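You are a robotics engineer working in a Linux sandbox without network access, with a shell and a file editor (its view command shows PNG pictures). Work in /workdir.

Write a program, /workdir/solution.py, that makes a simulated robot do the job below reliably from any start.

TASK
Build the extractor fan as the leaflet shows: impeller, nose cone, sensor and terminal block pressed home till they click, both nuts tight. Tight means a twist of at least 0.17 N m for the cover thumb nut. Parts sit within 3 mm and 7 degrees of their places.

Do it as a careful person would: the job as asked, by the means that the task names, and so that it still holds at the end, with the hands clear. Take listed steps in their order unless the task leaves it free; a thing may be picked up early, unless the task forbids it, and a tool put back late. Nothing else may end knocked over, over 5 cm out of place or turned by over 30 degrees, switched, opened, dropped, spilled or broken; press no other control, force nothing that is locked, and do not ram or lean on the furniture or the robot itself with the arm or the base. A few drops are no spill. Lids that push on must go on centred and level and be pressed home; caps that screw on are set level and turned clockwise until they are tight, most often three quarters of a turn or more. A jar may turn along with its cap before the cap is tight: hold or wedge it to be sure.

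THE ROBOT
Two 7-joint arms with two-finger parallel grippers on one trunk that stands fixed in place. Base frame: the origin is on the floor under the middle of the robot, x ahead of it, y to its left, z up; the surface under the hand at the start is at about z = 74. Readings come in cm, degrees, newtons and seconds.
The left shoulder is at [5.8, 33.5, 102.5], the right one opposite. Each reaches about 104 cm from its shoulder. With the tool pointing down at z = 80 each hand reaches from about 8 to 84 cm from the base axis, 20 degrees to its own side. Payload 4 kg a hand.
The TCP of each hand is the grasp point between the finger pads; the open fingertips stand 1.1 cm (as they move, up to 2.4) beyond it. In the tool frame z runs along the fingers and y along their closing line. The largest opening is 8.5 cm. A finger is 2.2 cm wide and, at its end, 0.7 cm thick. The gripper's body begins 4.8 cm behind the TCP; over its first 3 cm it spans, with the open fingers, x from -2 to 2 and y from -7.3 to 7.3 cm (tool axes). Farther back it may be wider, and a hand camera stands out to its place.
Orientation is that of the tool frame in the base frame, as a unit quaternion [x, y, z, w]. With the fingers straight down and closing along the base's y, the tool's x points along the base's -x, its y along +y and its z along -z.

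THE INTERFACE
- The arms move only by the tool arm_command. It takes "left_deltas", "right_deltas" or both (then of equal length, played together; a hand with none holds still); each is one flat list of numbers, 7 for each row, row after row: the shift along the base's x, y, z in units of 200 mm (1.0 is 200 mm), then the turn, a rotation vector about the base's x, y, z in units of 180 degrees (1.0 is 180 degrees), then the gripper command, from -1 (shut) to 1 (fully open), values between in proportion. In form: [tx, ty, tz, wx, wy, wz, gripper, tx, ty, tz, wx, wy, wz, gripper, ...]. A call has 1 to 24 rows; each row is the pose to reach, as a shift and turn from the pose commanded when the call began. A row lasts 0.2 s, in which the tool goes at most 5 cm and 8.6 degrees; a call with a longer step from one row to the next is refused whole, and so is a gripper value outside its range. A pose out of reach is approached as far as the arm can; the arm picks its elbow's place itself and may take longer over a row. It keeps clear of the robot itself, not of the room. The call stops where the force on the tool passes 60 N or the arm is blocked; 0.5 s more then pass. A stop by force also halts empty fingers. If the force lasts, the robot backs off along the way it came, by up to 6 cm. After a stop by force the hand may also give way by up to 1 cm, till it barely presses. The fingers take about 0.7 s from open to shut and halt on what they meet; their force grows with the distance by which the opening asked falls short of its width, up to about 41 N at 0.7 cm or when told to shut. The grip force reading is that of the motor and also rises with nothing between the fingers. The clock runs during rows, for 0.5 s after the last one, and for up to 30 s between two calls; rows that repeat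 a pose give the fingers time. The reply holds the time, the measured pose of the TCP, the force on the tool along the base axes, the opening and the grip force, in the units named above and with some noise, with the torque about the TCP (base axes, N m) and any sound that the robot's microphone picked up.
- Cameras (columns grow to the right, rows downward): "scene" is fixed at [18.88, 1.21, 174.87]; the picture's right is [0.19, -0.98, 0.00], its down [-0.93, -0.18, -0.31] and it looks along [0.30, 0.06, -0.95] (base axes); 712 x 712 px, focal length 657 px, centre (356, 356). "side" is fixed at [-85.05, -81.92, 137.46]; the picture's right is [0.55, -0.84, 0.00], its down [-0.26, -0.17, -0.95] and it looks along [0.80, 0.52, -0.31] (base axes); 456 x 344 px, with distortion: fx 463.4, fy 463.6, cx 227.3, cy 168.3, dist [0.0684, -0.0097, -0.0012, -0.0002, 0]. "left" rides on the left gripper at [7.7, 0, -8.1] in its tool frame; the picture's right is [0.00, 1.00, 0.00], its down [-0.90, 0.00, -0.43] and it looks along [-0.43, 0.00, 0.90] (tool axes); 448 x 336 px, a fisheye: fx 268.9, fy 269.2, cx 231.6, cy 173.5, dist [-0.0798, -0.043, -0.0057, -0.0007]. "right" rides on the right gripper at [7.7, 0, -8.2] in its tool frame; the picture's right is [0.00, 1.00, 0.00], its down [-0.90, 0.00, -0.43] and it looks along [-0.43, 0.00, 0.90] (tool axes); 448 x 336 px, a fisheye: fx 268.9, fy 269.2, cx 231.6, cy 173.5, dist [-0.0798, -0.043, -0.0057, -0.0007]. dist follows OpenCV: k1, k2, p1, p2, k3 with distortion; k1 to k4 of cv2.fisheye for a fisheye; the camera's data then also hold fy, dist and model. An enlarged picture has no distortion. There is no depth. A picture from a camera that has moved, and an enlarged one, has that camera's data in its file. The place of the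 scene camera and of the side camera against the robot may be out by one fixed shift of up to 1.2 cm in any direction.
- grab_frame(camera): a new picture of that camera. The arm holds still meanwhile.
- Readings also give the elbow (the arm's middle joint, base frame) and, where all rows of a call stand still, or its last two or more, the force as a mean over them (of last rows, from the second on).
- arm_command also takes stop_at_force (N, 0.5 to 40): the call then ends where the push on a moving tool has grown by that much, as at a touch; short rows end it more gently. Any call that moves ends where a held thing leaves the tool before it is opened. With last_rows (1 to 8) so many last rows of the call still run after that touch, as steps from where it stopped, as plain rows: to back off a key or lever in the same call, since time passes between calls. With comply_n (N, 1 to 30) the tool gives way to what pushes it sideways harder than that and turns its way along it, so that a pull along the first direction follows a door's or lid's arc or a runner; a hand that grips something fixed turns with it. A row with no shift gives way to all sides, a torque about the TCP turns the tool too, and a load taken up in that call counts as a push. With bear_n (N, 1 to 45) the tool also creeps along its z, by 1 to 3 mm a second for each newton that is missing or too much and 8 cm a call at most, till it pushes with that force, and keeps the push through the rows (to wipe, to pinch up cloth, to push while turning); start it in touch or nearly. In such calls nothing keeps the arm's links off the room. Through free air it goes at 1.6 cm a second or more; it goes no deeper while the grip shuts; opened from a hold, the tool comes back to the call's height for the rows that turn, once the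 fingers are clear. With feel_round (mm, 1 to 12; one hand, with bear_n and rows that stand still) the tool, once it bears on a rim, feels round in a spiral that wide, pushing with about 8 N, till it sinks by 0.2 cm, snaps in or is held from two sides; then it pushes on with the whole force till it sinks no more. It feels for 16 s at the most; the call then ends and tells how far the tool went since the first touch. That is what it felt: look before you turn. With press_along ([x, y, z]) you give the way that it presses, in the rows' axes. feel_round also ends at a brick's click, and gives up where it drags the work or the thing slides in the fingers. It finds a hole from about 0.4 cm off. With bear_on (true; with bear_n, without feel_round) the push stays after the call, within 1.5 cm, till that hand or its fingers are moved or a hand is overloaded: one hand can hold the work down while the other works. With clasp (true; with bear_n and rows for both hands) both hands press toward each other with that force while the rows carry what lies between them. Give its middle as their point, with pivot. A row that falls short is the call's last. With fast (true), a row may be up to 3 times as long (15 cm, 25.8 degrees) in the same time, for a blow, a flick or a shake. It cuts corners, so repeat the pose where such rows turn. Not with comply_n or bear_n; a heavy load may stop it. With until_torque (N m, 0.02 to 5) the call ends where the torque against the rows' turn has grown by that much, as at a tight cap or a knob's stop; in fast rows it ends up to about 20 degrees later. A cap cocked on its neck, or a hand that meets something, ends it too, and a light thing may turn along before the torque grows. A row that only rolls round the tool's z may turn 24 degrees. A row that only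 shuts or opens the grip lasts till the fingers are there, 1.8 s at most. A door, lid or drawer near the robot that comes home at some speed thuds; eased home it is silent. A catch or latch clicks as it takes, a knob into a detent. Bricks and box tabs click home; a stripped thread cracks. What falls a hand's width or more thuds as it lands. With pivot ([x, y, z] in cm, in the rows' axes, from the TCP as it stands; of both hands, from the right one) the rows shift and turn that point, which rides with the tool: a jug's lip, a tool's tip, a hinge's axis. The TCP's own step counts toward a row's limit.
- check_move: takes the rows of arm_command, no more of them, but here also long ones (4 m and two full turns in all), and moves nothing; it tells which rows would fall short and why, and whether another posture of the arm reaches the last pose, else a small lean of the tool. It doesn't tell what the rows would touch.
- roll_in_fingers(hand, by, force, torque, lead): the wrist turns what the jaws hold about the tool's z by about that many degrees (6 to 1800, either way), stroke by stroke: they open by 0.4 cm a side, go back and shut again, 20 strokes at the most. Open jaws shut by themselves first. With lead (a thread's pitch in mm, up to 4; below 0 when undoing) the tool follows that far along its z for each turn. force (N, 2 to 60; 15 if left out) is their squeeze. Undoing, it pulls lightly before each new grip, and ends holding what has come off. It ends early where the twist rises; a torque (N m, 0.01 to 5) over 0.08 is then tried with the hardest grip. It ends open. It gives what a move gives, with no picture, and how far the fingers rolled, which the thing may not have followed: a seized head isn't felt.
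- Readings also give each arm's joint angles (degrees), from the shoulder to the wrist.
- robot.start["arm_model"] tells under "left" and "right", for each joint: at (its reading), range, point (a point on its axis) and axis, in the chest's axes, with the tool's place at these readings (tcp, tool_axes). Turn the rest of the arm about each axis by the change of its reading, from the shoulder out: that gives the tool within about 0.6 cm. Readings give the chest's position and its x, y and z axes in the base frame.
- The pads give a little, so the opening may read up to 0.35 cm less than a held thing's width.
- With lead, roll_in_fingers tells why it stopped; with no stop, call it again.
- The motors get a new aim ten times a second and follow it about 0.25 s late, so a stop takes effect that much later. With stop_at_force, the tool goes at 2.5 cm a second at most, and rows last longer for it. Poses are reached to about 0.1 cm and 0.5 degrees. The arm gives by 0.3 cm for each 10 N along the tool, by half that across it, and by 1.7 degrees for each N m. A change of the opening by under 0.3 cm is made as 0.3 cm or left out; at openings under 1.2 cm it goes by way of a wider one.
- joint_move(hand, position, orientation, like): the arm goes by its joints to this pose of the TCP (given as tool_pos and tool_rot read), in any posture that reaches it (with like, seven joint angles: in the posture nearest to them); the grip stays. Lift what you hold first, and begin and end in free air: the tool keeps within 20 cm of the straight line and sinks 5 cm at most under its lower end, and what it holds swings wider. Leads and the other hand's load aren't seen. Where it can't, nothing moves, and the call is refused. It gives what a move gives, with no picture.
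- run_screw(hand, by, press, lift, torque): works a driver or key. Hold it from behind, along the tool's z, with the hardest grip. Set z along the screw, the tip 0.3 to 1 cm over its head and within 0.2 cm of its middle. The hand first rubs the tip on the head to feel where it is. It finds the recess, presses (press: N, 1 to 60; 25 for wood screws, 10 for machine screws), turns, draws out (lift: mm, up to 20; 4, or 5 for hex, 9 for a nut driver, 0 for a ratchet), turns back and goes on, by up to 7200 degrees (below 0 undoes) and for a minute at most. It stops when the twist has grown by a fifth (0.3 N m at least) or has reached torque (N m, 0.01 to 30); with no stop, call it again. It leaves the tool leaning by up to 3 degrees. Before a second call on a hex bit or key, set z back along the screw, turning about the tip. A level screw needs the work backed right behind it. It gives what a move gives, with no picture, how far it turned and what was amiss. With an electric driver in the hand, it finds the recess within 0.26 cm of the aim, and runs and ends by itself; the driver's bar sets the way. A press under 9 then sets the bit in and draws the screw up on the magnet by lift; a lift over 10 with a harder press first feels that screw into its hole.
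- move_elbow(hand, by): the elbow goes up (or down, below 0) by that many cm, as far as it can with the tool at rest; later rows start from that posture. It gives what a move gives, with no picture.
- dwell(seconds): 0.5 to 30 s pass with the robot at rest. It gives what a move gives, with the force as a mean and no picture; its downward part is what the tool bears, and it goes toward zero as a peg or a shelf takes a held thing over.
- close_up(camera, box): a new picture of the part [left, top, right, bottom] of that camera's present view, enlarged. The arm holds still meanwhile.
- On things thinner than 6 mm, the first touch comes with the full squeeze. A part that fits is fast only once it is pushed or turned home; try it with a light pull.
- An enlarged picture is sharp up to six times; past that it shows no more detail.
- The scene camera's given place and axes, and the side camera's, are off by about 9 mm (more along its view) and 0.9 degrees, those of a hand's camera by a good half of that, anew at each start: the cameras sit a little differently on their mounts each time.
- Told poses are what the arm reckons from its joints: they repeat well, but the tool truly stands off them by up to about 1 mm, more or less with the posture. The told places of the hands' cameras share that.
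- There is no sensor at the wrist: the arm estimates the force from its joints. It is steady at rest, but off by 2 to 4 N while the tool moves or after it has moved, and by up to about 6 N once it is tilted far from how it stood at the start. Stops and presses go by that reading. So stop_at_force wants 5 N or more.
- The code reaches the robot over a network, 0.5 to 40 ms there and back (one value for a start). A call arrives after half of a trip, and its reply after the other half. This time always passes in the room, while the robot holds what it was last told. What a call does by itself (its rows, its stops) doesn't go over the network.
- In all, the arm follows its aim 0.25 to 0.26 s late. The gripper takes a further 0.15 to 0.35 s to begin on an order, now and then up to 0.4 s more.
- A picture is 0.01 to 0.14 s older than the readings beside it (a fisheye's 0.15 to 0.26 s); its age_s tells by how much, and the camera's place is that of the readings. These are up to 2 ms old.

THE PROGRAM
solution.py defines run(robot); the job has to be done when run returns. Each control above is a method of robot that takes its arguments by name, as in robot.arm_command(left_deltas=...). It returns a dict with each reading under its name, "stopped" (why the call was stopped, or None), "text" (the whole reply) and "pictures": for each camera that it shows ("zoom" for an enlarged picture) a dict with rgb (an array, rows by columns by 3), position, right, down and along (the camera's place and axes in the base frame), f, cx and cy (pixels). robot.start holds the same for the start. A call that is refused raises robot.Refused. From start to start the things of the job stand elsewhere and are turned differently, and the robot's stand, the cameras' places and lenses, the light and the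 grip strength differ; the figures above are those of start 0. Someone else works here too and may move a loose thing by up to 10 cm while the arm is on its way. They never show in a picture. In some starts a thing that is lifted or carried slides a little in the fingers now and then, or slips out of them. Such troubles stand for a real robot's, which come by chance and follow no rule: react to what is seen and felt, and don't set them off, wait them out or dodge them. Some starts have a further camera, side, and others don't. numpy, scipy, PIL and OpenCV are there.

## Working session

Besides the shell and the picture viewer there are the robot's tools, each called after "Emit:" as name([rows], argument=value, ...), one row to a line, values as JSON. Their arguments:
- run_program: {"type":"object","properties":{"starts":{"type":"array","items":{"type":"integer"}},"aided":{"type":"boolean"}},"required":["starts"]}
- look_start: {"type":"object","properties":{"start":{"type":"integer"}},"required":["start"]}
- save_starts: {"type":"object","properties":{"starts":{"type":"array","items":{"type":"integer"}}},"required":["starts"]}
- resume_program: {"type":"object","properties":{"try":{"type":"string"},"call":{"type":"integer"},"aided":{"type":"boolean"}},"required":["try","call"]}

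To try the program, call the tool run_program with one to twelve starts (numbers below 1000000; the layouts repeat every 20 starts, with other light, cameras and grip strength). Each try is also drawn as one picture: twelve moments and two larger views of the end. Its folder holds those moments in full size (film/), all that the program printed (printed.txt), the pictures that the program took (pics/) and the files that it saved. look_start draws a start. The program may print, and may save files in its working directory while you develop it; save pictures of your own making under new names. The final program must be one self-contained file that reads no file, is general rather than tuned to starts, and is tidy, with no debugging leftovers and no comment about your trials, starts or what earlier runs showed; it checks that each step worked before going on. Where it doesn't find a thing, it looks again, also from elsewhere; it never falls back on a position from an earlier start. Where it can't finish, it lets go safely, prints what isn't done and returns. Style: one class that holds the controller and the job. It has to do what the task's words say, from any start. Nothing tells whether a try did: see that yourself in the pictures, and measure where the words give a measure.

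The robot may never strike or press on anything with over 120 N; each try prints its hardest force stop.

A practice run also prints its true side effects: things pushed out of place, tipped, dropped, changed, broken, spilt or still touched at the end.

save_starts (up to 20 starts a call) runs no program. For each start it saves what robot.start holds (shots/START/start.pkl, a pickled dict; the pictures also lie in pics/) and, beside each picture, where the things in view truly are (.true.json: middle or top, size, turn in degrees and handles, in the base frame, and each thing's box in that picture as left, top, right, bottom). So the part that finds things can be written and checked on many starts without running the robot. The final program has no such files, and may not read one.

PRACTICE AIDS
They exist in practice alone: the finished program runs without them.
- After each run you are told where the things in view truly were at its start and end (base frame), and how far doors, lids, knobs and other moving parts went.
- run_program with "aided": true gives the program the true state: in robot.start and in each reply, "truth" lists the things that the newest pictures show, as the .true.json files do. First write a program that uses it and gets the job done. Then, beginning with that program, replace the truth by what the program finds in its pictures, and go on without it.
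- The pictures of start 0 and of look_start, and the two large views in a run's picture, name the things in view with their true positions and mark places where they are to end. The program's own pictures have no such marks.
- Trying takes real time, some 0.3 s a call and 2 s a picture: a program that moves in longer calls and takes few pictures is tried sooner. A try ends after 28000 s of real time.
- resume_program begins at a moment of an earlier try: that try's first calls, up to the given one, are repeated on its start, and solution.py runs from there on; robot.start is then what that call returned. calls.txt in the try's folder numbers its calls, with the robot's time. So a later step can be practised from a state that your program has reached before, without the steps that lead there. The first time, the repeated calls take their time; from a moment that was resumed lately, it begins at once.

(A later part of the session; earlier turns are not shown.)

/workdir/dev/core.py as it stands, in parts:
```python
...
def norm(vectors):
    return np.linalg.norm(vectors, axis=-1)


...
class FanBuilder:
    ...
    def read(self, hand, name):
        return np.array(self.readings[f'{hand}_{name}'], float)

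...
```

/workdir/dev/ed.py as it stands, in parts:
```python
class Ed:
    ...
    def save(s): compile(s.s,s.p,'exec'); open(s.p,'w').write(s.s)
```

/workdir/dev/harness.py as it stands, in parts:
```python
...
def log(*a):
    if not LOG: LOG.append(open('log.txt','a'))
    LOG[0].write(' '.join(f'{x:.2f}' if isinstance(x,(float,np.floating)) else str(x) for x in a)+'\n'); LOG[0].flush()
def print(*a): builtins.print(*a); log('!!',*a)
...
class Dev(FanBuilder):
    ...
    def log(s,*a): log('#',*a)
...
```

Emit:
run_program(starts=[212,213,214,215,216,217,218,219,221,224,226,227])

```text
start 212: the program ran to its end; ended at 1031 s after 436 calls; force stops 0; side effects: none; picture: runs/052_start212/film.png
truly, at the start (base frame, cm): fan back plate middle [47.1, -2.2, 78.1], turned -70.0 degrees; fan motor middle [39.4, 18.1, 76.3], turned -88.0 degrees; timer board middle [56.4, 18.8, 76.5], turned -88.0 degrees; capacitor middle [49.5, 30.4, 76.3], turned -44.0 degrees; fan cover middle [54.6, -27.9, 78.6], turned -88.0 degrees; impeller middle [41.5, 28.2, 75.7], turned -88.0 degrees; nose cone middle [49.1, 20.6, 75.1], turned -71.0 degrees; humidity sensor middle [58.9, 16.0, 75.0], turned -109.0 degrees; terminal block middle [60.1, 27.1, 75.0], turned 91.0 degrees; cover thumb nut middle [41.4, -20.0, 75.5], turned -9.0 degrees; cover thumb nut middle [39.0, -29.9, 75.5], turned 142.0 degrees; fan parts tray middle [48.7, 24.5, 74.7], turned -88.0 degrees; fan cover tray middle [51.1, -28.0, 74.6], turned -88.0 degrees; fan leaflet middle [80.7, -2.5, 87.3], turned -98.0 degrees
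truly, at the end (base frame, cm): fan back plate middle [47.3, -2.5, 78.1], turned -71.0 degrees; fan motor middle [47.3, -2.5, 76.4], turned -90.0 degrees; timer board middle [50.6, -8.1, 76.6], turned -70.0 degrees; capacitor middle [40.9, 1.9, 76.4], turned -49.0 degrees; fan cover middle [47.3, -2.5, 78.7], turned -71.0 degrees; impeller middle [47.3, -2.5, 78.5], turned -83.0 degrees; nose cone middle [47.3, -2.5, 80.0], turned -69.0 degrees; humidity sensor middle [45.6, 3.7, 76.2], turned -70.0 degrees; terminal block middle [41.3, -4.6, 76.0], turned 109.0 degrees; cover thumb nut middle [43.4, -10.7, 82.4], turned 34.0 degrees; cover thumb nut middle [51.2, 5.7, 82.4], turned -163.0 degrees; fan cover tray middle [51.1, -28.0, 74.6], turned -88.0 degrees; fan parts tray middle [48.7, 24.5, 74.7], turned -88.0 degrees
The fan is built.

start 213: the program ran to its end; ended at 1093 s after 460 calls; force stops 0; side effects: none; picture: runs/052_start213/film.png
truly, at the start (base frame, cm): fan back plate middle [53.1, 12.9, 78.1], turned -88.0 degrees; fan motor middle [46.2, 32.1, 76.3], turned -79.0 degrees; timer board middle [62.8, 35.5, 76.5], turned -79.0 degrees; capacitor middle [57.7, 41.8, 76.3], turned -76.0 degrees; fan cover middle [58.6, -13.7, 78.6], turned -102.0 degrees; impeller middle [49.9, 43.0, 75.7], turned -171.0 degrees; nose cone middle [65.9, 40.7, 75.1], turned 151.0 degrees; humidity sensor middle [57.1, 36.5, 75.0], turned -128.0 degrees; terminal block middle [57.8, 31.2, 75.0], turned 6.0 degrees; cover thumb nut middle [41.0, -19.5, 75.5], turned 162.0 degrees; cover thumb nut middle [44.4, -10.5, 75.5], turned -174.0 degrees; fan cover tray middle [55.2, -13.0, 74.6], turned -102.0 degrees; fan parts tray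 middle [54.3, 39.8, 74.7], turned -79.0 degrees
truly, at the end (base frame, cm): fan back plate middle [53.1, 12.9, 78.1], turned -88.0 degrees; fan motor middle [53.1, 12.8, 76.4], turned -87.0 degrees; timer board middle [54.5, 6.5, 76.6], turned -88.0 degrees; capacitor middle [48.5, 19.1, 76.4], turned -148.0 degrees; fan cover middle [53.1, 12.9, 78.7], turned -89.0 degrees; impeller middle [53.1, 12.8, 78.5], turned 148.0 degrees; nose cone middle [53.1, 12.8, 80.0], turned 140.0 degrees; humidity sensor middle [53.4, 19.3, 76.2], turned -89.0 degrees; terminal block middle [46.8, 12.7, 76.0], turned -89.0 degrees; cover thumb nut middle [59.3, 19.4, 82.4], turned 95.0 degrees; cover thumb nut middle [46.9, 6.3, 82.4], turned -121.0 degrees; fan parts tray middle [54.3, 39.8, 74.7], turned -79.0 degrees
The fan is built.

start 214: the program ran to its end; ended at 1159 s after 480 calls; force stops 0; side effects: none; picture: runs/052_start214/film.png
truly, at the start (base frame, cm): fan back plate middle [58.6, -1.3, 78.1], turned -88.0 degrees; fan motor middle [52.4, 16.7, 76.3], turned 176.0 degrees; timer board middle [65.9, 18.6, 76.5], turned -81.0 degrees; capacitor middle [56.7, 27.4, 76.3], turned -1.0 degrees; fan cover middle [62.6, -27.6, 78.6], turned -83.0 degrees; impeller middle [50.0, 26.2, 75.7], turned -81.0 degrees; nose cone middle [60.6, 17.8, 75.1], turned 159.0 degrees; humidity sensor middle [69.7, 24.4, 75.0], turned -147.0 degrees; terminal block middle [65.0, 31.6, 75.0], turned 21.0 degrees; cover thumb nut middle [48.8, -21.0, 75.5], turned 89.0 degrees; cover thumb nut middle [47.0, -35.7, 75.5], turned 132.0 degrees; fan parts tray middle [57.6, 23.4, 74.7], turned -81.0 degrees; fan cover tray middle [59.1, -28.0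, 74.6], turned -83.0 degrees
truly, at the end (base frame, cm): fan back plate middle [58.6, -1.2, 78.1], turned -88.0 degrees; fan motor middle [58.7, -1.3, 76.4], turned -170.0 degrees; timer board middle [60.1, -7.6, 76.6], turned -88.0 degrees; capacitor middle [53.9, 4.9, 76.4], turned -31.0 degrees; fan cover middle [58.7, -1.2, 78.7], turned -88.0 degrees; impeller middle [58.7, -1.3, 78.5], turned -84.0 degrees; nose cone middle [58.7, -1.3, 80.0], turned 156.0 degrees; humidity sensor middle [58.8, 5.2, 76.2], turned -88.0 degrees; terminal block middle [52.3, -1.5, 76.0], turned 92.0 degrees; cover thumb nut middle [52.5, -7.9, 82.4], turned 142.0 degrees; cover thumb nut middle [64.7, 5.5, 82.4], turned -21.0 degrees; fan cover tray middle [59.1, -28.0, 74.6], turned -83.0 degrees; fan parts tray middle [57.6, 23.4, 74.7], turned -81.0 degrees
Trouble: the motor is not where it was.
The fan is built.

start 215: the program ran to its end; ended at 1045 s after 440 calls; force stops 0; side effects: none; picture: runs/052_start215/film.png
truly, at the start (base frame, cm): fan back plate middle [42.7, 3.5, 78.1], turned -101.0 degrees; fan motor middle [33.7, 24.9, 76.3], turned -80.0 degrees; timer board middle [50.5, 27.7, 76.5], turned -80.0 degrees; capacitor middle [50.6, 35.9, 76.3], turned -69.0 degrees; fan cover middle [49.2, -24.2, 78.6], turned -82.0 degrees; impeller middle [31.7, 37.6, 75.7], turned 74.0 degrees; nose cone middle [45.9, 30.5, 75.1], turned -62.0 degrees; humidity sensor middle [41.9, 31.9, 75.0], turned -145.0 degrees; terminal block middle [44.6, 25.4, 75.0], turned 105.0 degrees; cover thumb nut middle [34.9, -26.2, 75.5], turned 102.0 degrees; cover thumb nut middle [37.6, -32.9, 75.5], turned -100.0 degrees; fan parts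 tray middle [42.1, 32.4, 74.7], turned -80.0 degrees; fan cover tray middle [45.8, -24.7, 74.6], turned -82.0 degrees; fan leaflet middle [79.1, 3.7, 87.3], turned -98.0 degrees
truly, at the end (base frame, cm): fan back plate middle [42.8, 3.5, 78.1], turned -102.0 degrees; fan motor middle [42.9, 3.5, 76.4], turned -74.0 degrees; timer board middle [42.6, -3.1, 76.6], turned -102.0 degrees; capacitor middle [39.7, 10.6, 76.4], turned -109.0 degrees; fan cover middle [42.9, 3.5, 78.7], turned -102.0 degrees; impeller middle [42.9, 3.5, 78.5], turned 70.0 degrees; nose cone middle [42.9, 3.5, 80.0], turned -69.0 degrees; humidity sensor middle [44.7, 9.6, 76.2], turned -101.0 degrees; terminal block middle [36.6, 4.8, 76.0], turned -102.0 degrees; cover thumb nut middle [35.3, -1.5, 82.4], turned 154.0 degrees; cover thumb nut middle [50.4, 8.4, 82.4], turned -57.0 degrees; fan parts tray middle [42.1, 32.4, 74.7], turned -80.0 degrees; fan cover tray middle [45.8, -24.7, 74.6], turned -82.0 degrees
The fan is built.

start 216: the program ran to its end; ended at 1185 s after 475 calls; force stops 0; side effects: none; picture: runs/052_start216/film.png
truly, at the start (base frame, cm): fan back plate middle [52.7, 3.5, 78.1], turned -96.0 degrees; fan motor middle [49.0, 28.0, 76.3], turned 169.0 degrees; timer board middle [60.1, 23.7, 76.5], turned -106.0 degrees; capacitor middle [62.8, 36.0, 76.3], turned -42.0 degrees; fan cover middle [56.7, -22.3, 78.6], turned -77.0 degrees; impeller middle [48.9, 37.4, 75.7], turned -106.0 degrees; nose cone middle [53.6, 24.4, 75.1], turned 167.0 degrees; humidity sensor middle [57.0, 30.3, 75.0], turned -151.0 degrees; terminal block middle [62.3, 32.0, 75.0], turned 174.0 degrees; cover thumb nut middle [42.3, -16.2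, 75.5], turned -140.0 degrees; cover thumb nut middle [46.8, -33.3, 75.5], turned -149.0 degrees; fan cover tray middle [53.3, -23.1, 74.6], turned -77.0 degrees; fan parts tray middle [54.6, 31.6, 74.7], turned -106.0 degrees
truly, at the end (base frame, cm): fan back plate middle [52.8, 3.7, 78.1], turned -96.0 degrees; fan motor middle [52.9, 3.7, 76.4], turned 170.0 degrees; timer board middle [53.4, -2.8, 76.6], turned -97.0 degrees; capacitor middle [49.0, 10.5, 76.4], turned -81.0 degrees; fan cover middle [52.9, 3.7, 78.7], turned -96.0 degrees; impeller middle [52.9, 3.6, 78.5], turned -108.0 degrees; nose cone middle [52.9, 3.7, 80.0], turned 126.0 degrees; humidity sensor middle [54.0, 10.0, 76.2], turned -96.0 degrees; terminal block middle [46.5, 4.4, 76.0], turned 84.0 degrees; cover thumb nut middle [45.8, -2.0, 82.4], turned -89.0 degrees; cover thumb nut middle [59.9, 9.4, 82.4], turned -97.0 degrees; fan parts tray middle [54.6, 31.6, 74.7], turned -106.0 degrees; fan cover tray middle [53.3, -23.1, 74.6], turned -77.0 degrees
Trouble: the impeller is not where it was.
The fan is built.

start 217: the program ran to its end; ended at 1051 s after 447 calls; force stops 0; side effects: none; picture: runs/052_start217/film.png
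truly, at the start (base frame, cm): fan back plate middle [46.7, 9.7, 78.1], turned -91.0 degrees; fan motor middle [39.9, 34.5, 76.3], turned 97.0 degrees; timer board middle [56.3, 28.2, 76.5], turned -98.0 degrees; capacitor middle [58.1, 42.8, 76.3], turned -98.0 degrees; fan cover middle [51.0, -16.4, 78.6], turned -74.0 degrees; impeller middle [44.1, 43.0, 75.7], turned 63.0 degrees; nose cone middle [49.8, 27.1, 75.1], turned 0.0 degrees; humidity sensor middle [45.5, 35.0, 75.0], turned -171.0 degrees; terminal block middle [43.4, 26.9, 75.0], turned 164.0 degrees; cover thumb nut middle [38.0, -22.8, 75.5], turned 11.0 degrees; cover thumb nut middle [40.2, -27.2, 75.5], turned -71.0 degrees; fan cover tray middle [48.2, -19.6, 74.6], turned -71.0 degrees; fan parts tray middle [49.7, 35.3, 74.7], turned -98.0 degrees; fan leaflet middle [82.1, 15.2, 87.3], turned -88.0 degrees
truly, at the end (base frame, cm): fan back plate middle [46.8, 9.7, 78.1], turned -91.0 degrees; fan motor middle [46.9, 9.7, 76.4], turned 94.0 degrees; timer board middle [47.9, 3.3, 76.6], turned -91.0 degrees; capacitor middle [42.4, 16.1, 76.4], turned 176.0 degrees; fan cover middle [46.9, 9.7, 78.7], turned -91.0 degrees; impeller middle [46.9, 9.7, 78.5], turned 21.0 degrees; nose cone middle [46.9, 9.7, 80.0], turned -63.0 degrees; humidity sensor middle [47.4, 16.1, 76.2], turned -91.0 degrees; terminal block middle [40.5, 9.8, 76.0], turned 89.0 degrees; cover thumb nut middle [40.3, 3.4, 82.4], turned 90.0 degrees; cover thumb nut middle [53.3, 16.0, 82.4], turned -22.0 degrees; fan parts tray middle [49.7, 35.3, 74.7], turned -98.0 degrees; fan cover tray middle [48.2, -19.6, 74.6], turned -71.0 degrees
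The fan is built.

start 218: the program ran to its end; ended at 1137 s after 493 calls; force stops 0; side effects: none; picture: runs/052_start218/film.png
truly, at the start (base frame, cm): fan back plate middle [50.9, 7.0, 78.1], turned -83.0 degrees; fan motor middle [47.2, 27.0, 76.3], turned -86.0 degrees; timer board middle [64.1, 28.2, 76.5], turned -86.0 degrees; capacitor middle [54.5, 28.2, 76.3], turned -160.0 degrees; fan cover middle [55.7, -19.2, 78.6], turned -97.0 degrees; impeller middle [51.5, 40.0, 75.7], turned 96.0 degrees; nose cone middle [66.0, 32.0, 75.1], turned 76.0 degrees; humidity sensor middle [43.3, 41.5, 75.0], turned -164.0 degrees; terminal block middle [65.6, 42.8, 75.0], turned -180.0 degrees; cover thumb nut middle [40.5, -8.0, 75.5], turned -152.0 degrees; cover thumb nut middle [44.0, -22.0, 75.5], turned -25.0 degrees; fan parts tray middle [56.2, 33.6, 74.7], turned -86.0 degrees; fan cover tray middle [52.2, -18.8, 74.6], turned -97.0 degrees
truly, at the end (base frame, cm): fan back plate middle [51.0, 7.3, 78.1], turned -82.0 degrees; fan motor middle [51.1, 7.3, 76.4], turned -86.0 degrees; timer board middle [53.1, 1.2, 76.6], turned -82.0 degrees; capacitor middle [45.7, 13.0, 76.4], turned -179.0 degrees; fan cover middle [51.1, 7.4, 78.7], turned -82.0 degrees; impeller middle [51.1, 7.3, 78.5], turned 82.0 degrees; nose cone middle [51.1, 7.3, 80.0], turned 17.0 degrees; humidity sensor middle [50.7, 13.7, 76.2], turned -81.0 degrees; terminal block middle [44.8, 6.5, 76.0], turned 98.0 degrees; cover thumb nut middle [56.5, 14.5, 82.4], turned -169.0 degrees; cover thumb nut middle [45.6, 0.1, 82.4], turned 22.0 degrees; fan parts tray middle [56.2, 33.6, 74.7], turned -86.0 degrees; fan cover tray middle [52.2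, -18.8, 74.6], turned -97.0 degrees
The fan is built.

start 219: the program ran to its end; ended at 1163 s after 496 calls; force stops 0; side effects: none; picture: runs/052_start219/film.png
truly, at the start (base frame, cm): fan back plate middle [43.0, 3.6, 78.1], turned -83.0 degrees; fan motor middle [34.7, 23.7, 76.3], turned 100.0 degrees; timer board middle [51.0, 22.5, 76.5], turned -90.0 degrees; capacitor middle [49.5, 30.6, 76.3], turned 18.0 degrees; fan cover middle [49.7, -20.4, 78.6], turned -85.0 degrees; impeller middle [36.5, 32.5, 75.7], turned -90.0 degrees; nose cone middle [41.6, 24.1, 75.1], turned -130.0 degrees; humidity sensor middle [53.8, 25.3, 75.0], turned -157.0 degrees; terminal block middle [53.4, 38.0, 75.0], turned -179.0 degrees; cover thumb nut middle [33.0, -13.3, 75.5], turned 56.0 degrees; cover thumb nut middle [33.5, -26.2, 75.5], turned -167.0 degrees; fan parts tray middle [43.5, 28.5, 74.7], turned -90.0 degrees; fan cover tray middle [46.3, -20.7, 74.6], turned -85.0 degrees; fan leaflet middle [78.3, -8.5, 87.3], turned -97.0 degrees
truly, at the end (base frame, cm): fan back plate middle [43.0, 3.5, 78.1], turned -85.0 degrees; fan motor middle [43.0, 3.5, 76.4], turned 94.0 degrees; timer board middle [44.8, -2.8, 76.6], turned -85.0 degrees; capacitor middle [38.0, 9.4, 76.4], turned -11.0 degrees; fan cover middle [43.0, 3.5, 78.7], turned -85.0 degrees; impeller middle [43.0, 3.5, 78.5], turned -97.0 degrees; nose cone middle [43.0, 3.5, 80.0], turned -130.0 degrees; humidity sensor middle [42.9, 9.9, 76.2], turned -85.0 degrees; terminal block middle [36.7, 2.9, 76.0], turned 95.0 degrees; cover thumb nut middle [37.2, -3.5, 82.4], turned 119.0 degrees; cover thumb nut middle [48.8, 10.5, 82.4], turned 125.0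 degrees; fan parts tray middle [43.5, 28.5, 74.7], turned -90.0 degrees; fan cover tray middle [46.3, -20.7, 74.6], turned -85.0 degrees
Trouble: the second nut is not where it was.
The fan is built.

start 221: the program ran to its end; ended at 1179 s after 500 calls; force stops 0; side effects: none; picture: runs/052_start221/film.png
truly, at the start (base frame, cm): fan back plate middle [50.8, 11.0, 78.1], turned -95.0 degrees; fan motor middle [43.3, 33.7, 76.3], turned -25.0 degrees; timer board middle [61.0, 31.6, 76.5], turned -90.0 degrees; capacitor middle [62.5, 39.3, 76.3], turned 84.0 degrees; fan cover middle [58.5, -13.8, 78.6], turned -91.0 degrees; impeller middle [49.1, 43.3, 75.7], turned 74.0 degrees; nose cone middle [53.7, 34.5, 75.1], turned 93.0 degrees; humidity sensor middle [60.9, 35.0, 75.0], turned -171.0 degrees; terminal block middle [64.5, 45.7, 75.0], turned 81.0 degrees; cover thumb nut middle [42.9, -12.7, 75.5], turned -32.0 degrees; cover thumb nut middle [42.1, -3.8, 75.5], turned 138.0 degrees; fan parts tray middle [53.6, 37.6, 74.7], turned -90.0 degrees; fan cover tray middle [55.0, -13.7, 74.6], turned -91.0 degrees
truly, at the end (base frame, cm): fan back plate middle [50.9, 10.9, 78.1], turned -94.0 degrees; fan motor middle [51.0, 10.9, 76.4], turned -20.0 degrees; timer board middle [51.7, 4.4, 76.6], turned -94.0 degrees; capacitor middle [46.9, 17.6, 76.4], turned 13.0 degrees; fan cover middle [51.0, 10.9, 78.7], turned -94.0 degrees; impeller middle [51.0, 10.9, 78.5], turned 48.0 degrees; nose cone middle [51.0, 10.9, 80.0], turned 141.0 degrees; humidity sensor middle [51.9, 17.3, 76.2], turned -94.0 degrees; terminal block middle [44.6, 11.4, 76.0], turned 86.0 degrees; cover thumb nut middle [44.1, 5.0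, 82.4], turned 34.0 degrees; cover thumb nut middle [57.8, 16.8, 82.4], turned 167.0 degrees; fan parts tray middle [53.6, 37.6, 74.7], turned -90.0 degrees
Trouble: the nose cone is not where it was.
The fan is built.

start 224: the program ran to its end; ended at 1169 s after 488 calls; force stops 0; side effects: none; picture: runs/052_start224/film.png
truly, at the start (base frame, cm): fan back plate middle [41.6, 8.7, 78.1], turned -90.0 degrees; fan motor middle [38.1, 27.9, 76.3], turned 73.0 degrees; timer board middle [50.4, 28.9, 76.5], turned -87.0 degrees; capacitor middle [54.6, 34.0, 76.3], turned 126.0 degrees; fan cover middle [47.7, -23.5, 78.6], turned -107.0 degrees; impeller middle [35.4, 38.1, 75.7], turned -87.0 degrees; nose cone middle [46.4, 35.1, 75.1], turned 78.0 degrees; humidity sensor middle [47.4, 31.0, 75.0], turned -129.0 degrees; terminal block middle [50.4, 41.2, 75.0], turned -137.0 degrees; cover thumb nut middle [33.9, -29.0, 75.5], turned -129.0 degrees; cover thumb nut middle [35.9, -9.6, 75.5], turned 106.0 degrees; fan parts tray middle [42.6, 34.5, 74.7], turned -87.0 degrees; fan leaflet middle [73.9, 17.9, 87.3], turned -104.0 degrees; fan cover tray middle [44.3, -22.5, 74.6], turned -107.0 degrees
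truly, at the end (base frame, cm): fan back plate middle [41.7, 8.7, 78.1], turned -90.0 degrees; fan motor middle [41.6, 8.7, 76.4], turned 78.0 degrees; timer board middle [42.8, 2.3, 76.6], turned -90.0 degrees; capacitor middle [37.2, 15.0, 76.4], turned 91.0 degrees; fan cover middle [41.7, 8.7, 78.7], turned -90.0 degrees; impeller middle [41.6, 8.7, 78.5], turned -88.0 degrees; nose cone middle [41.6, 8.7, 80.0], turned 5.0 degrees; humidity sensor middle [42.2, 15.1, 76.2], turned -90.0 degrees; terminal block middle [35.3, 8.7, 76.0], turned 90.0 degrees; cover thumb nut middle [48.1, 15.1, 82.4], turned -79.0 degrees; cover thumb nut middle [35.2, 2.3, 82.4], turned 149.0 degrees; fan parts tray middle [42.6, 34.5, 74.7], turned -87.0 degrees; fan cover tray middle [44.3, -22.5, 74.6], turned -107.0 degrees
Trouble: the motor is not where it was.
The fan is built.

start 226: the program ran to its end; ended at 1189 s after 506 calls; force stops 0; side effects: none; picture: runs/052_start226/film.png
truly, at the start (base frame, cm): fan back plate middle [42.1, -4.2, 78.1], turned -81.0 degrees; fan motor middle [33.5, 19.1, 76.3], turned -93.0 degrees; timer board middle [50.5, 18.3, 76.5], turned -93.0 degrees; capacitor middle [49.2, 26.9, 76.3], turned 141.0 degrees; fan cover middle [47.4, -30.9, 78.6], turned -100.0 degrees; impeller middle [34.8, 31.4, 75.7], turned -18.0 degrees; nose cone middle [44.7, 17.6, 75.1], turned 9.0 degrees; humidity sensor middle [38.0, 21.3, 75.0], turned -110.0 degrees; terminal block middle [41.0, 17.0, 75.0], turned -71.0 degrees; cover thumb nut middle [32.9, -18.2, 75.5], turned 149.0 degrees; cover thumb nut middle [33.3, -35.7, 75.5], turned 161.0 degrees; fan parts tray middle [43.3, 24.7, 74.7], turned -93.0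 degrees; fan leaflet middle [75.8, 4.7, 87.3], turned -93.0 degrees; fan cover tray middle [43.9, -30.3, 74.6], turned -100.0 degrees
truly, at the end (base frame, cm): fan back plate middle [42.1, -4.2, 78.1], turned -82.0 degrees; fan motor middle [42.1, -4.3, 76.4], turned -93.0 degrees; timer board middle [44.2, -10.4, 76.6], turned -82.0 degrees; capacitor middle [36.8, 1.5, 76.4], turned 125.0 degrees; fan cover middle [42.1, -4.2, 78.7], turned -82.0 degrees; impeller middle [42.1, -4.3, 78.5], turned -21.0 degrees; nose cone middle [42.1, -4.3, 80.0], turned -6.0 degrees; humidity sensor middle [41.7, 2.2, 76.2], turned -83.0 degrees; terminal block middle [35.8, -5.1, 76.0], turned 98.0 degrees; cover thumb nut middle [47.5, 3.0, 82.4], turned -163.0 degrees; cover thumb nut middle [36.6, -11.4, 82.4], turned -152.0 degrees; fan cover tray middle [43.9, -30.3, 74.6], turned -100.0 degrees; fan parts tray middle [43.3, 24.7, 74.7], turned -93.0 degrees
Trouble: the terminal block is not where it was.
The fan is built.

start 227: the program ran to its end; ended at 1055 s after 437 calls; force stops 0; side effects: none; picture: runs/052_start227/film.png
truly, at the start (base frame, cm): fan back plate middle [40.3, 5.6, 78.1], turned -83.0 degrees; fan motor middle [37.2, 23.7, 76.3], turned -79.0 degrees; timer board middle [53.8, 27.0, 76.5], turned -79.0 degrees; capacitor middle [45.0, 37.9, 76.3], turned -65.0 degrees; fan cover middle [47.6, -22.4, 78.6], turned -89.0 degrees; impeller middle [37.7, 34.0, 75.7], turned -79.0 degrees; nose cone middle [44.5, 25.1, 75.1], turned -79.0 degrees; humidity sensor middle [43.2, 28.8, 75.0], turned -153.0 degrees; terminal block middle [53.5, 33.1, 75.0], turned -13.0 degrees; cover thumb nut middle [34.2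, -14.0, 75.5], turned -22.0 degrees; cover thumb nut middle [35.3, -28.4, 75.5], turned -134.0 degrees; fan parts tray middle [45.3, 31.4, 74.7], turned -79.0 degrees; fan cover tray middle [44.1, -22.4, 74.6], turned -89.0 degrees; fan leaflet middle [79.1, -2.3, 87.3], turned -102.0 degrees
truly, at the end (base frame, cm): fan back plate middle [40.5, 5.3, 78.1], turned -83.0 degrees; fan motor middle [40.5, 5.2, 76.4], turned -80.0 degrees; timer board middle [42.4, -0.9, 76.6], turned -83.0 degrees; capacitor middle [35.2, 11.0, 76.4], turned -100.0 degrees; fan cover middle [40.5, 5.2, 78.7], turned -83.0 degrees; impeller middle [40.5, 5.2, 78.5], turned -80.0 degrees; nose cone middle [40.5, 5.2, 80.0], turned -75.0 degrees; humidity sensor middle [40.2, 11.7, 76.2], turned -83.0 degrees; terminal block middle [34.2, 4.5, 76.0], turned 97.0 degrees; cover thumb nut middle [46.1, 12.4, 82.4], turned 0.0 degrees; cover thumb nut middle [34.9, -1.8, 82.4], turned -86.0 degrees; fan parts tray middle [45.3, 31.4, 74.7], turned -79.0 degrees; fan cover tray middle [44.1, -22.4, 74.6], turned -89.0 degrees
The fan is built.
```

```bash
cd /workdir; grep -h EXAMINE runs/052*/log.txt | sed 's/ rest.*| err/ err/' | cut -c1-130; python3 - <<'EOF'
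import glob,re,numpy as np
for f in sorted(glob.glob('runs/052*/log.txt')):
    L=open(f).read().split('\n'); T='\n'.join(L)
    F=max(np.linalg.norm(eval(m)) for m in re.findall(r' F=(\[[^]]*\])',T))
    tight=[l for l in L if 'roll_in' in l and "'torque': 0.3" in l]
    print(f[5:17],'snaps',len(re.findall('snap',T)),'crack' in T,'thud' in T,'Fmax %.0f'%F,'tight calls',len(tight),'shove',T.count('SHOVE'),'wiggle',T.count('WIGGLE'),'low',sorted((float(m[2]),m[0],m[1]) for m in re.findall(r'# fit\[(pick|find_top|check_plate|standing_proud)\] ([a-z ]+) ([\d.]+)',T) if m[0]!='standing_proud')[:1])
print(tight[-1][tight[-1].index('||'):][:600])
EOF
```

```text
# EXAMINE motor [56.28 20.65 76.33] True [(0.89, 0)] rest [(0.86, 1.0)]  my tilt 0
# EXAMINE impeller [47.27 29.17 75.75] True [(0.88, 0)] rest [(0.87, 1.0)]  my tilt 0
# EXAMINE sensor [44.68 40.03 75.98] True [(0.96, 0)] rest [(0.96, 0.01)]  my tilt 90
# EXAMINE second nut [ 42.05 -23.75  75.43] True [(0.84, 0)] rest [(0.86, -1.0)]  my tilt 180
# EXAMINE nose cone [59.36 39.25 75.18] True [(0.9, 0)] rest [(0.95, 1.0)]  my tilt 0
# EXAMINE motor [33.45 29.61 76.33] True [(0.87, 0)] rest [(0.88, 1.0)]  my tilt 0
# EXAMINE terminal block [46.17 21.18 74.94] True [(0.96, 0)] rest [(1.0, -0.0)]  my tilt 90
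052_start212 snaps 4 False False Fmax 31 tight calls 2 shove 0 wiggle 0 low [(0.76, 'check_plate', 'plate')]
052_start213 snaps 4 False False Fmax 38 tight calls 2 shove 0 wiggle 0 low [(0.71, 'check_plate', 'plate')]
052_start214 snaps 4 False False Fmax 36 tight calls 2 shove 0 wiggle 0 low [(0.73, 'check_plate', 'plate')]
052_start215 snaps 4 False False Fmax 38 tight calls 2 shove 0 wiggle 3 low [(0.68, 'pick', 'first nut')]
052_start216 snaps 4 False False Fmax 30 tight calls 2 shove 0 wiggle 1 low [(0.66, 'pick', 'first nut')]
052_start217 snaps 4 False False Fmax 33 tight calls 2 shove 0 wiggle 1 low [(0.66, 'pick', 'terminal block')]
052_start218 snaps 4 False False Fmax 37 tight calls 2 shove 1 wiggle 2 low [(0.64, 'pick', 'second nut')]
052_start219 snaps 4 False False Fmax 23 tight calls 2 shove 0 wiggle 0 low [(0.59, 'check_plate', 'plate')]
052_start221 snaps 4 False False Fmax 31 tight calls 2 shove 0 wiggle 1 low [(0.58, 'pick', 'second nut')]
052_start224 snaps 4 False False Fmax 31 tight calls 2 shove 0 wiggle 0 low [(0.62, 'pick', 'first nut')]
052_start226 snaps 4 False False Fmax 39 tight calls 2 shove 0 wiggle 2 low [(0.65, 'check_plate', 'plate')]
052_start227 snaps 4 False False Fmax 30 tight calls 2 shove 0 wiggle 2 low [(0.61, 'check_plate', 'plate')]
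|| fingers rolled: 11.0 strokes: 2 stopped: the twist at the wrist rose to the torque asked for
```

```bash
cd /workdir; grep -h "LOST" runs/0{3[3-9],4[0-9],5[0-9]}*/log.txt | cut -c1-90 | awk '{print}' | sed 's/yaw.*//' | sort -t'T' -k2 | awk '{for(i=1;i<=NF;i++) if($i=="LOST" && $(i+1)>=0.3) print}'; echo; grep -B1 -h -E "^# fit\[(pick|check_plate|find_top)\] [a-z ]+ 0\.(5[0-9]|6[0-2])" runs/0{46,49,52}*/log.txt | grep -v "^--" | paste - - | awk '{print $1,$10,$11,$12,$13,$14,$15,$16}' | cut -c1-80 | head -30; grep -n -B1 -E "^# fit\[pick\] second nut 0.58" runs/052_start221/log.txt | cut -c1-100;  grep -n -B1 -E "^# fit\[check_plate\] plate 0.59" runs/052_start219/log.txt | cut -c1-100
```

```text
# fit[pick] sensor LOST 0.32 
# fit[pick] motor LOST 0.32 | err[ 2.23 -0.73  3.7 ] 
# fit[find_top] terminal block LOST 0.35 | err[ 7.55  4.5  -0.01] 
# fit[pick] second nut LOST 0.38 | err[-6.16  2.53 -0.3 ] 
# fit[pick] nose cone LOST 0.43 | err[-19.5   12.72  -2.2 ] 
# fit[pick] nose cone LOST 0.51 | err[ 9.42 19.03 -1.93] 
# fit[pick] motor LOST 0.55 | err[0.55 0.81 1.18] 

447 # fit[pick] second nut 0.61 [ 0.04
508 # fit[pick] second nut 0.59 [0.03 0.03
219 # fit[check_plate] plate 0.62 [ 0.02 -0.02
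283 # fit[check_plate] plate 0.59 [ 0.06 -0.04
435 # fit[pick] second nut 0.58 [-0.04 0.01
440 # fit[pick] second nut 0.58 [ 0.02
362 # fit[pick] first nut 0.62 [0.02 0.01
217 # fit[check_plate] plate 0.61 [-0.04 0.02 0.
724-435 close_up {'camera': 'right', 'box': [167, 140, 273, 246]}
725:# fit[pick] second nut 0.58 [-0.04  0.01  0.  ] [ 0.   0.  12.1] 
--
730-440 close_up {'camera': 'right', 'box': [166, 166, 269, 269]}
731:# fit[pick] second nut 0.58 [ 0.02 -0.01  0.  ] [0. 0. 0.] 
420-283 close_up {'camera': 'left', 'box': [150, 68, 313, 235]}
421:# fit[check_plate] plate 0.59 [ 0.06 -0.04  0.01] [-0.  0.  0.] 
```

```bash
cd /workdir; python3 -c "
from PIL import Image
import numpy as np
a=[Image.open(p).resize((500,500)) for p in ('runs/052_start221/d0435.jpg','runs/052_start219/d0283.jpg')]
Image.fromarray(np.hstack(a)).save('/tmp/m.png')"
```

```text
(no output)
```

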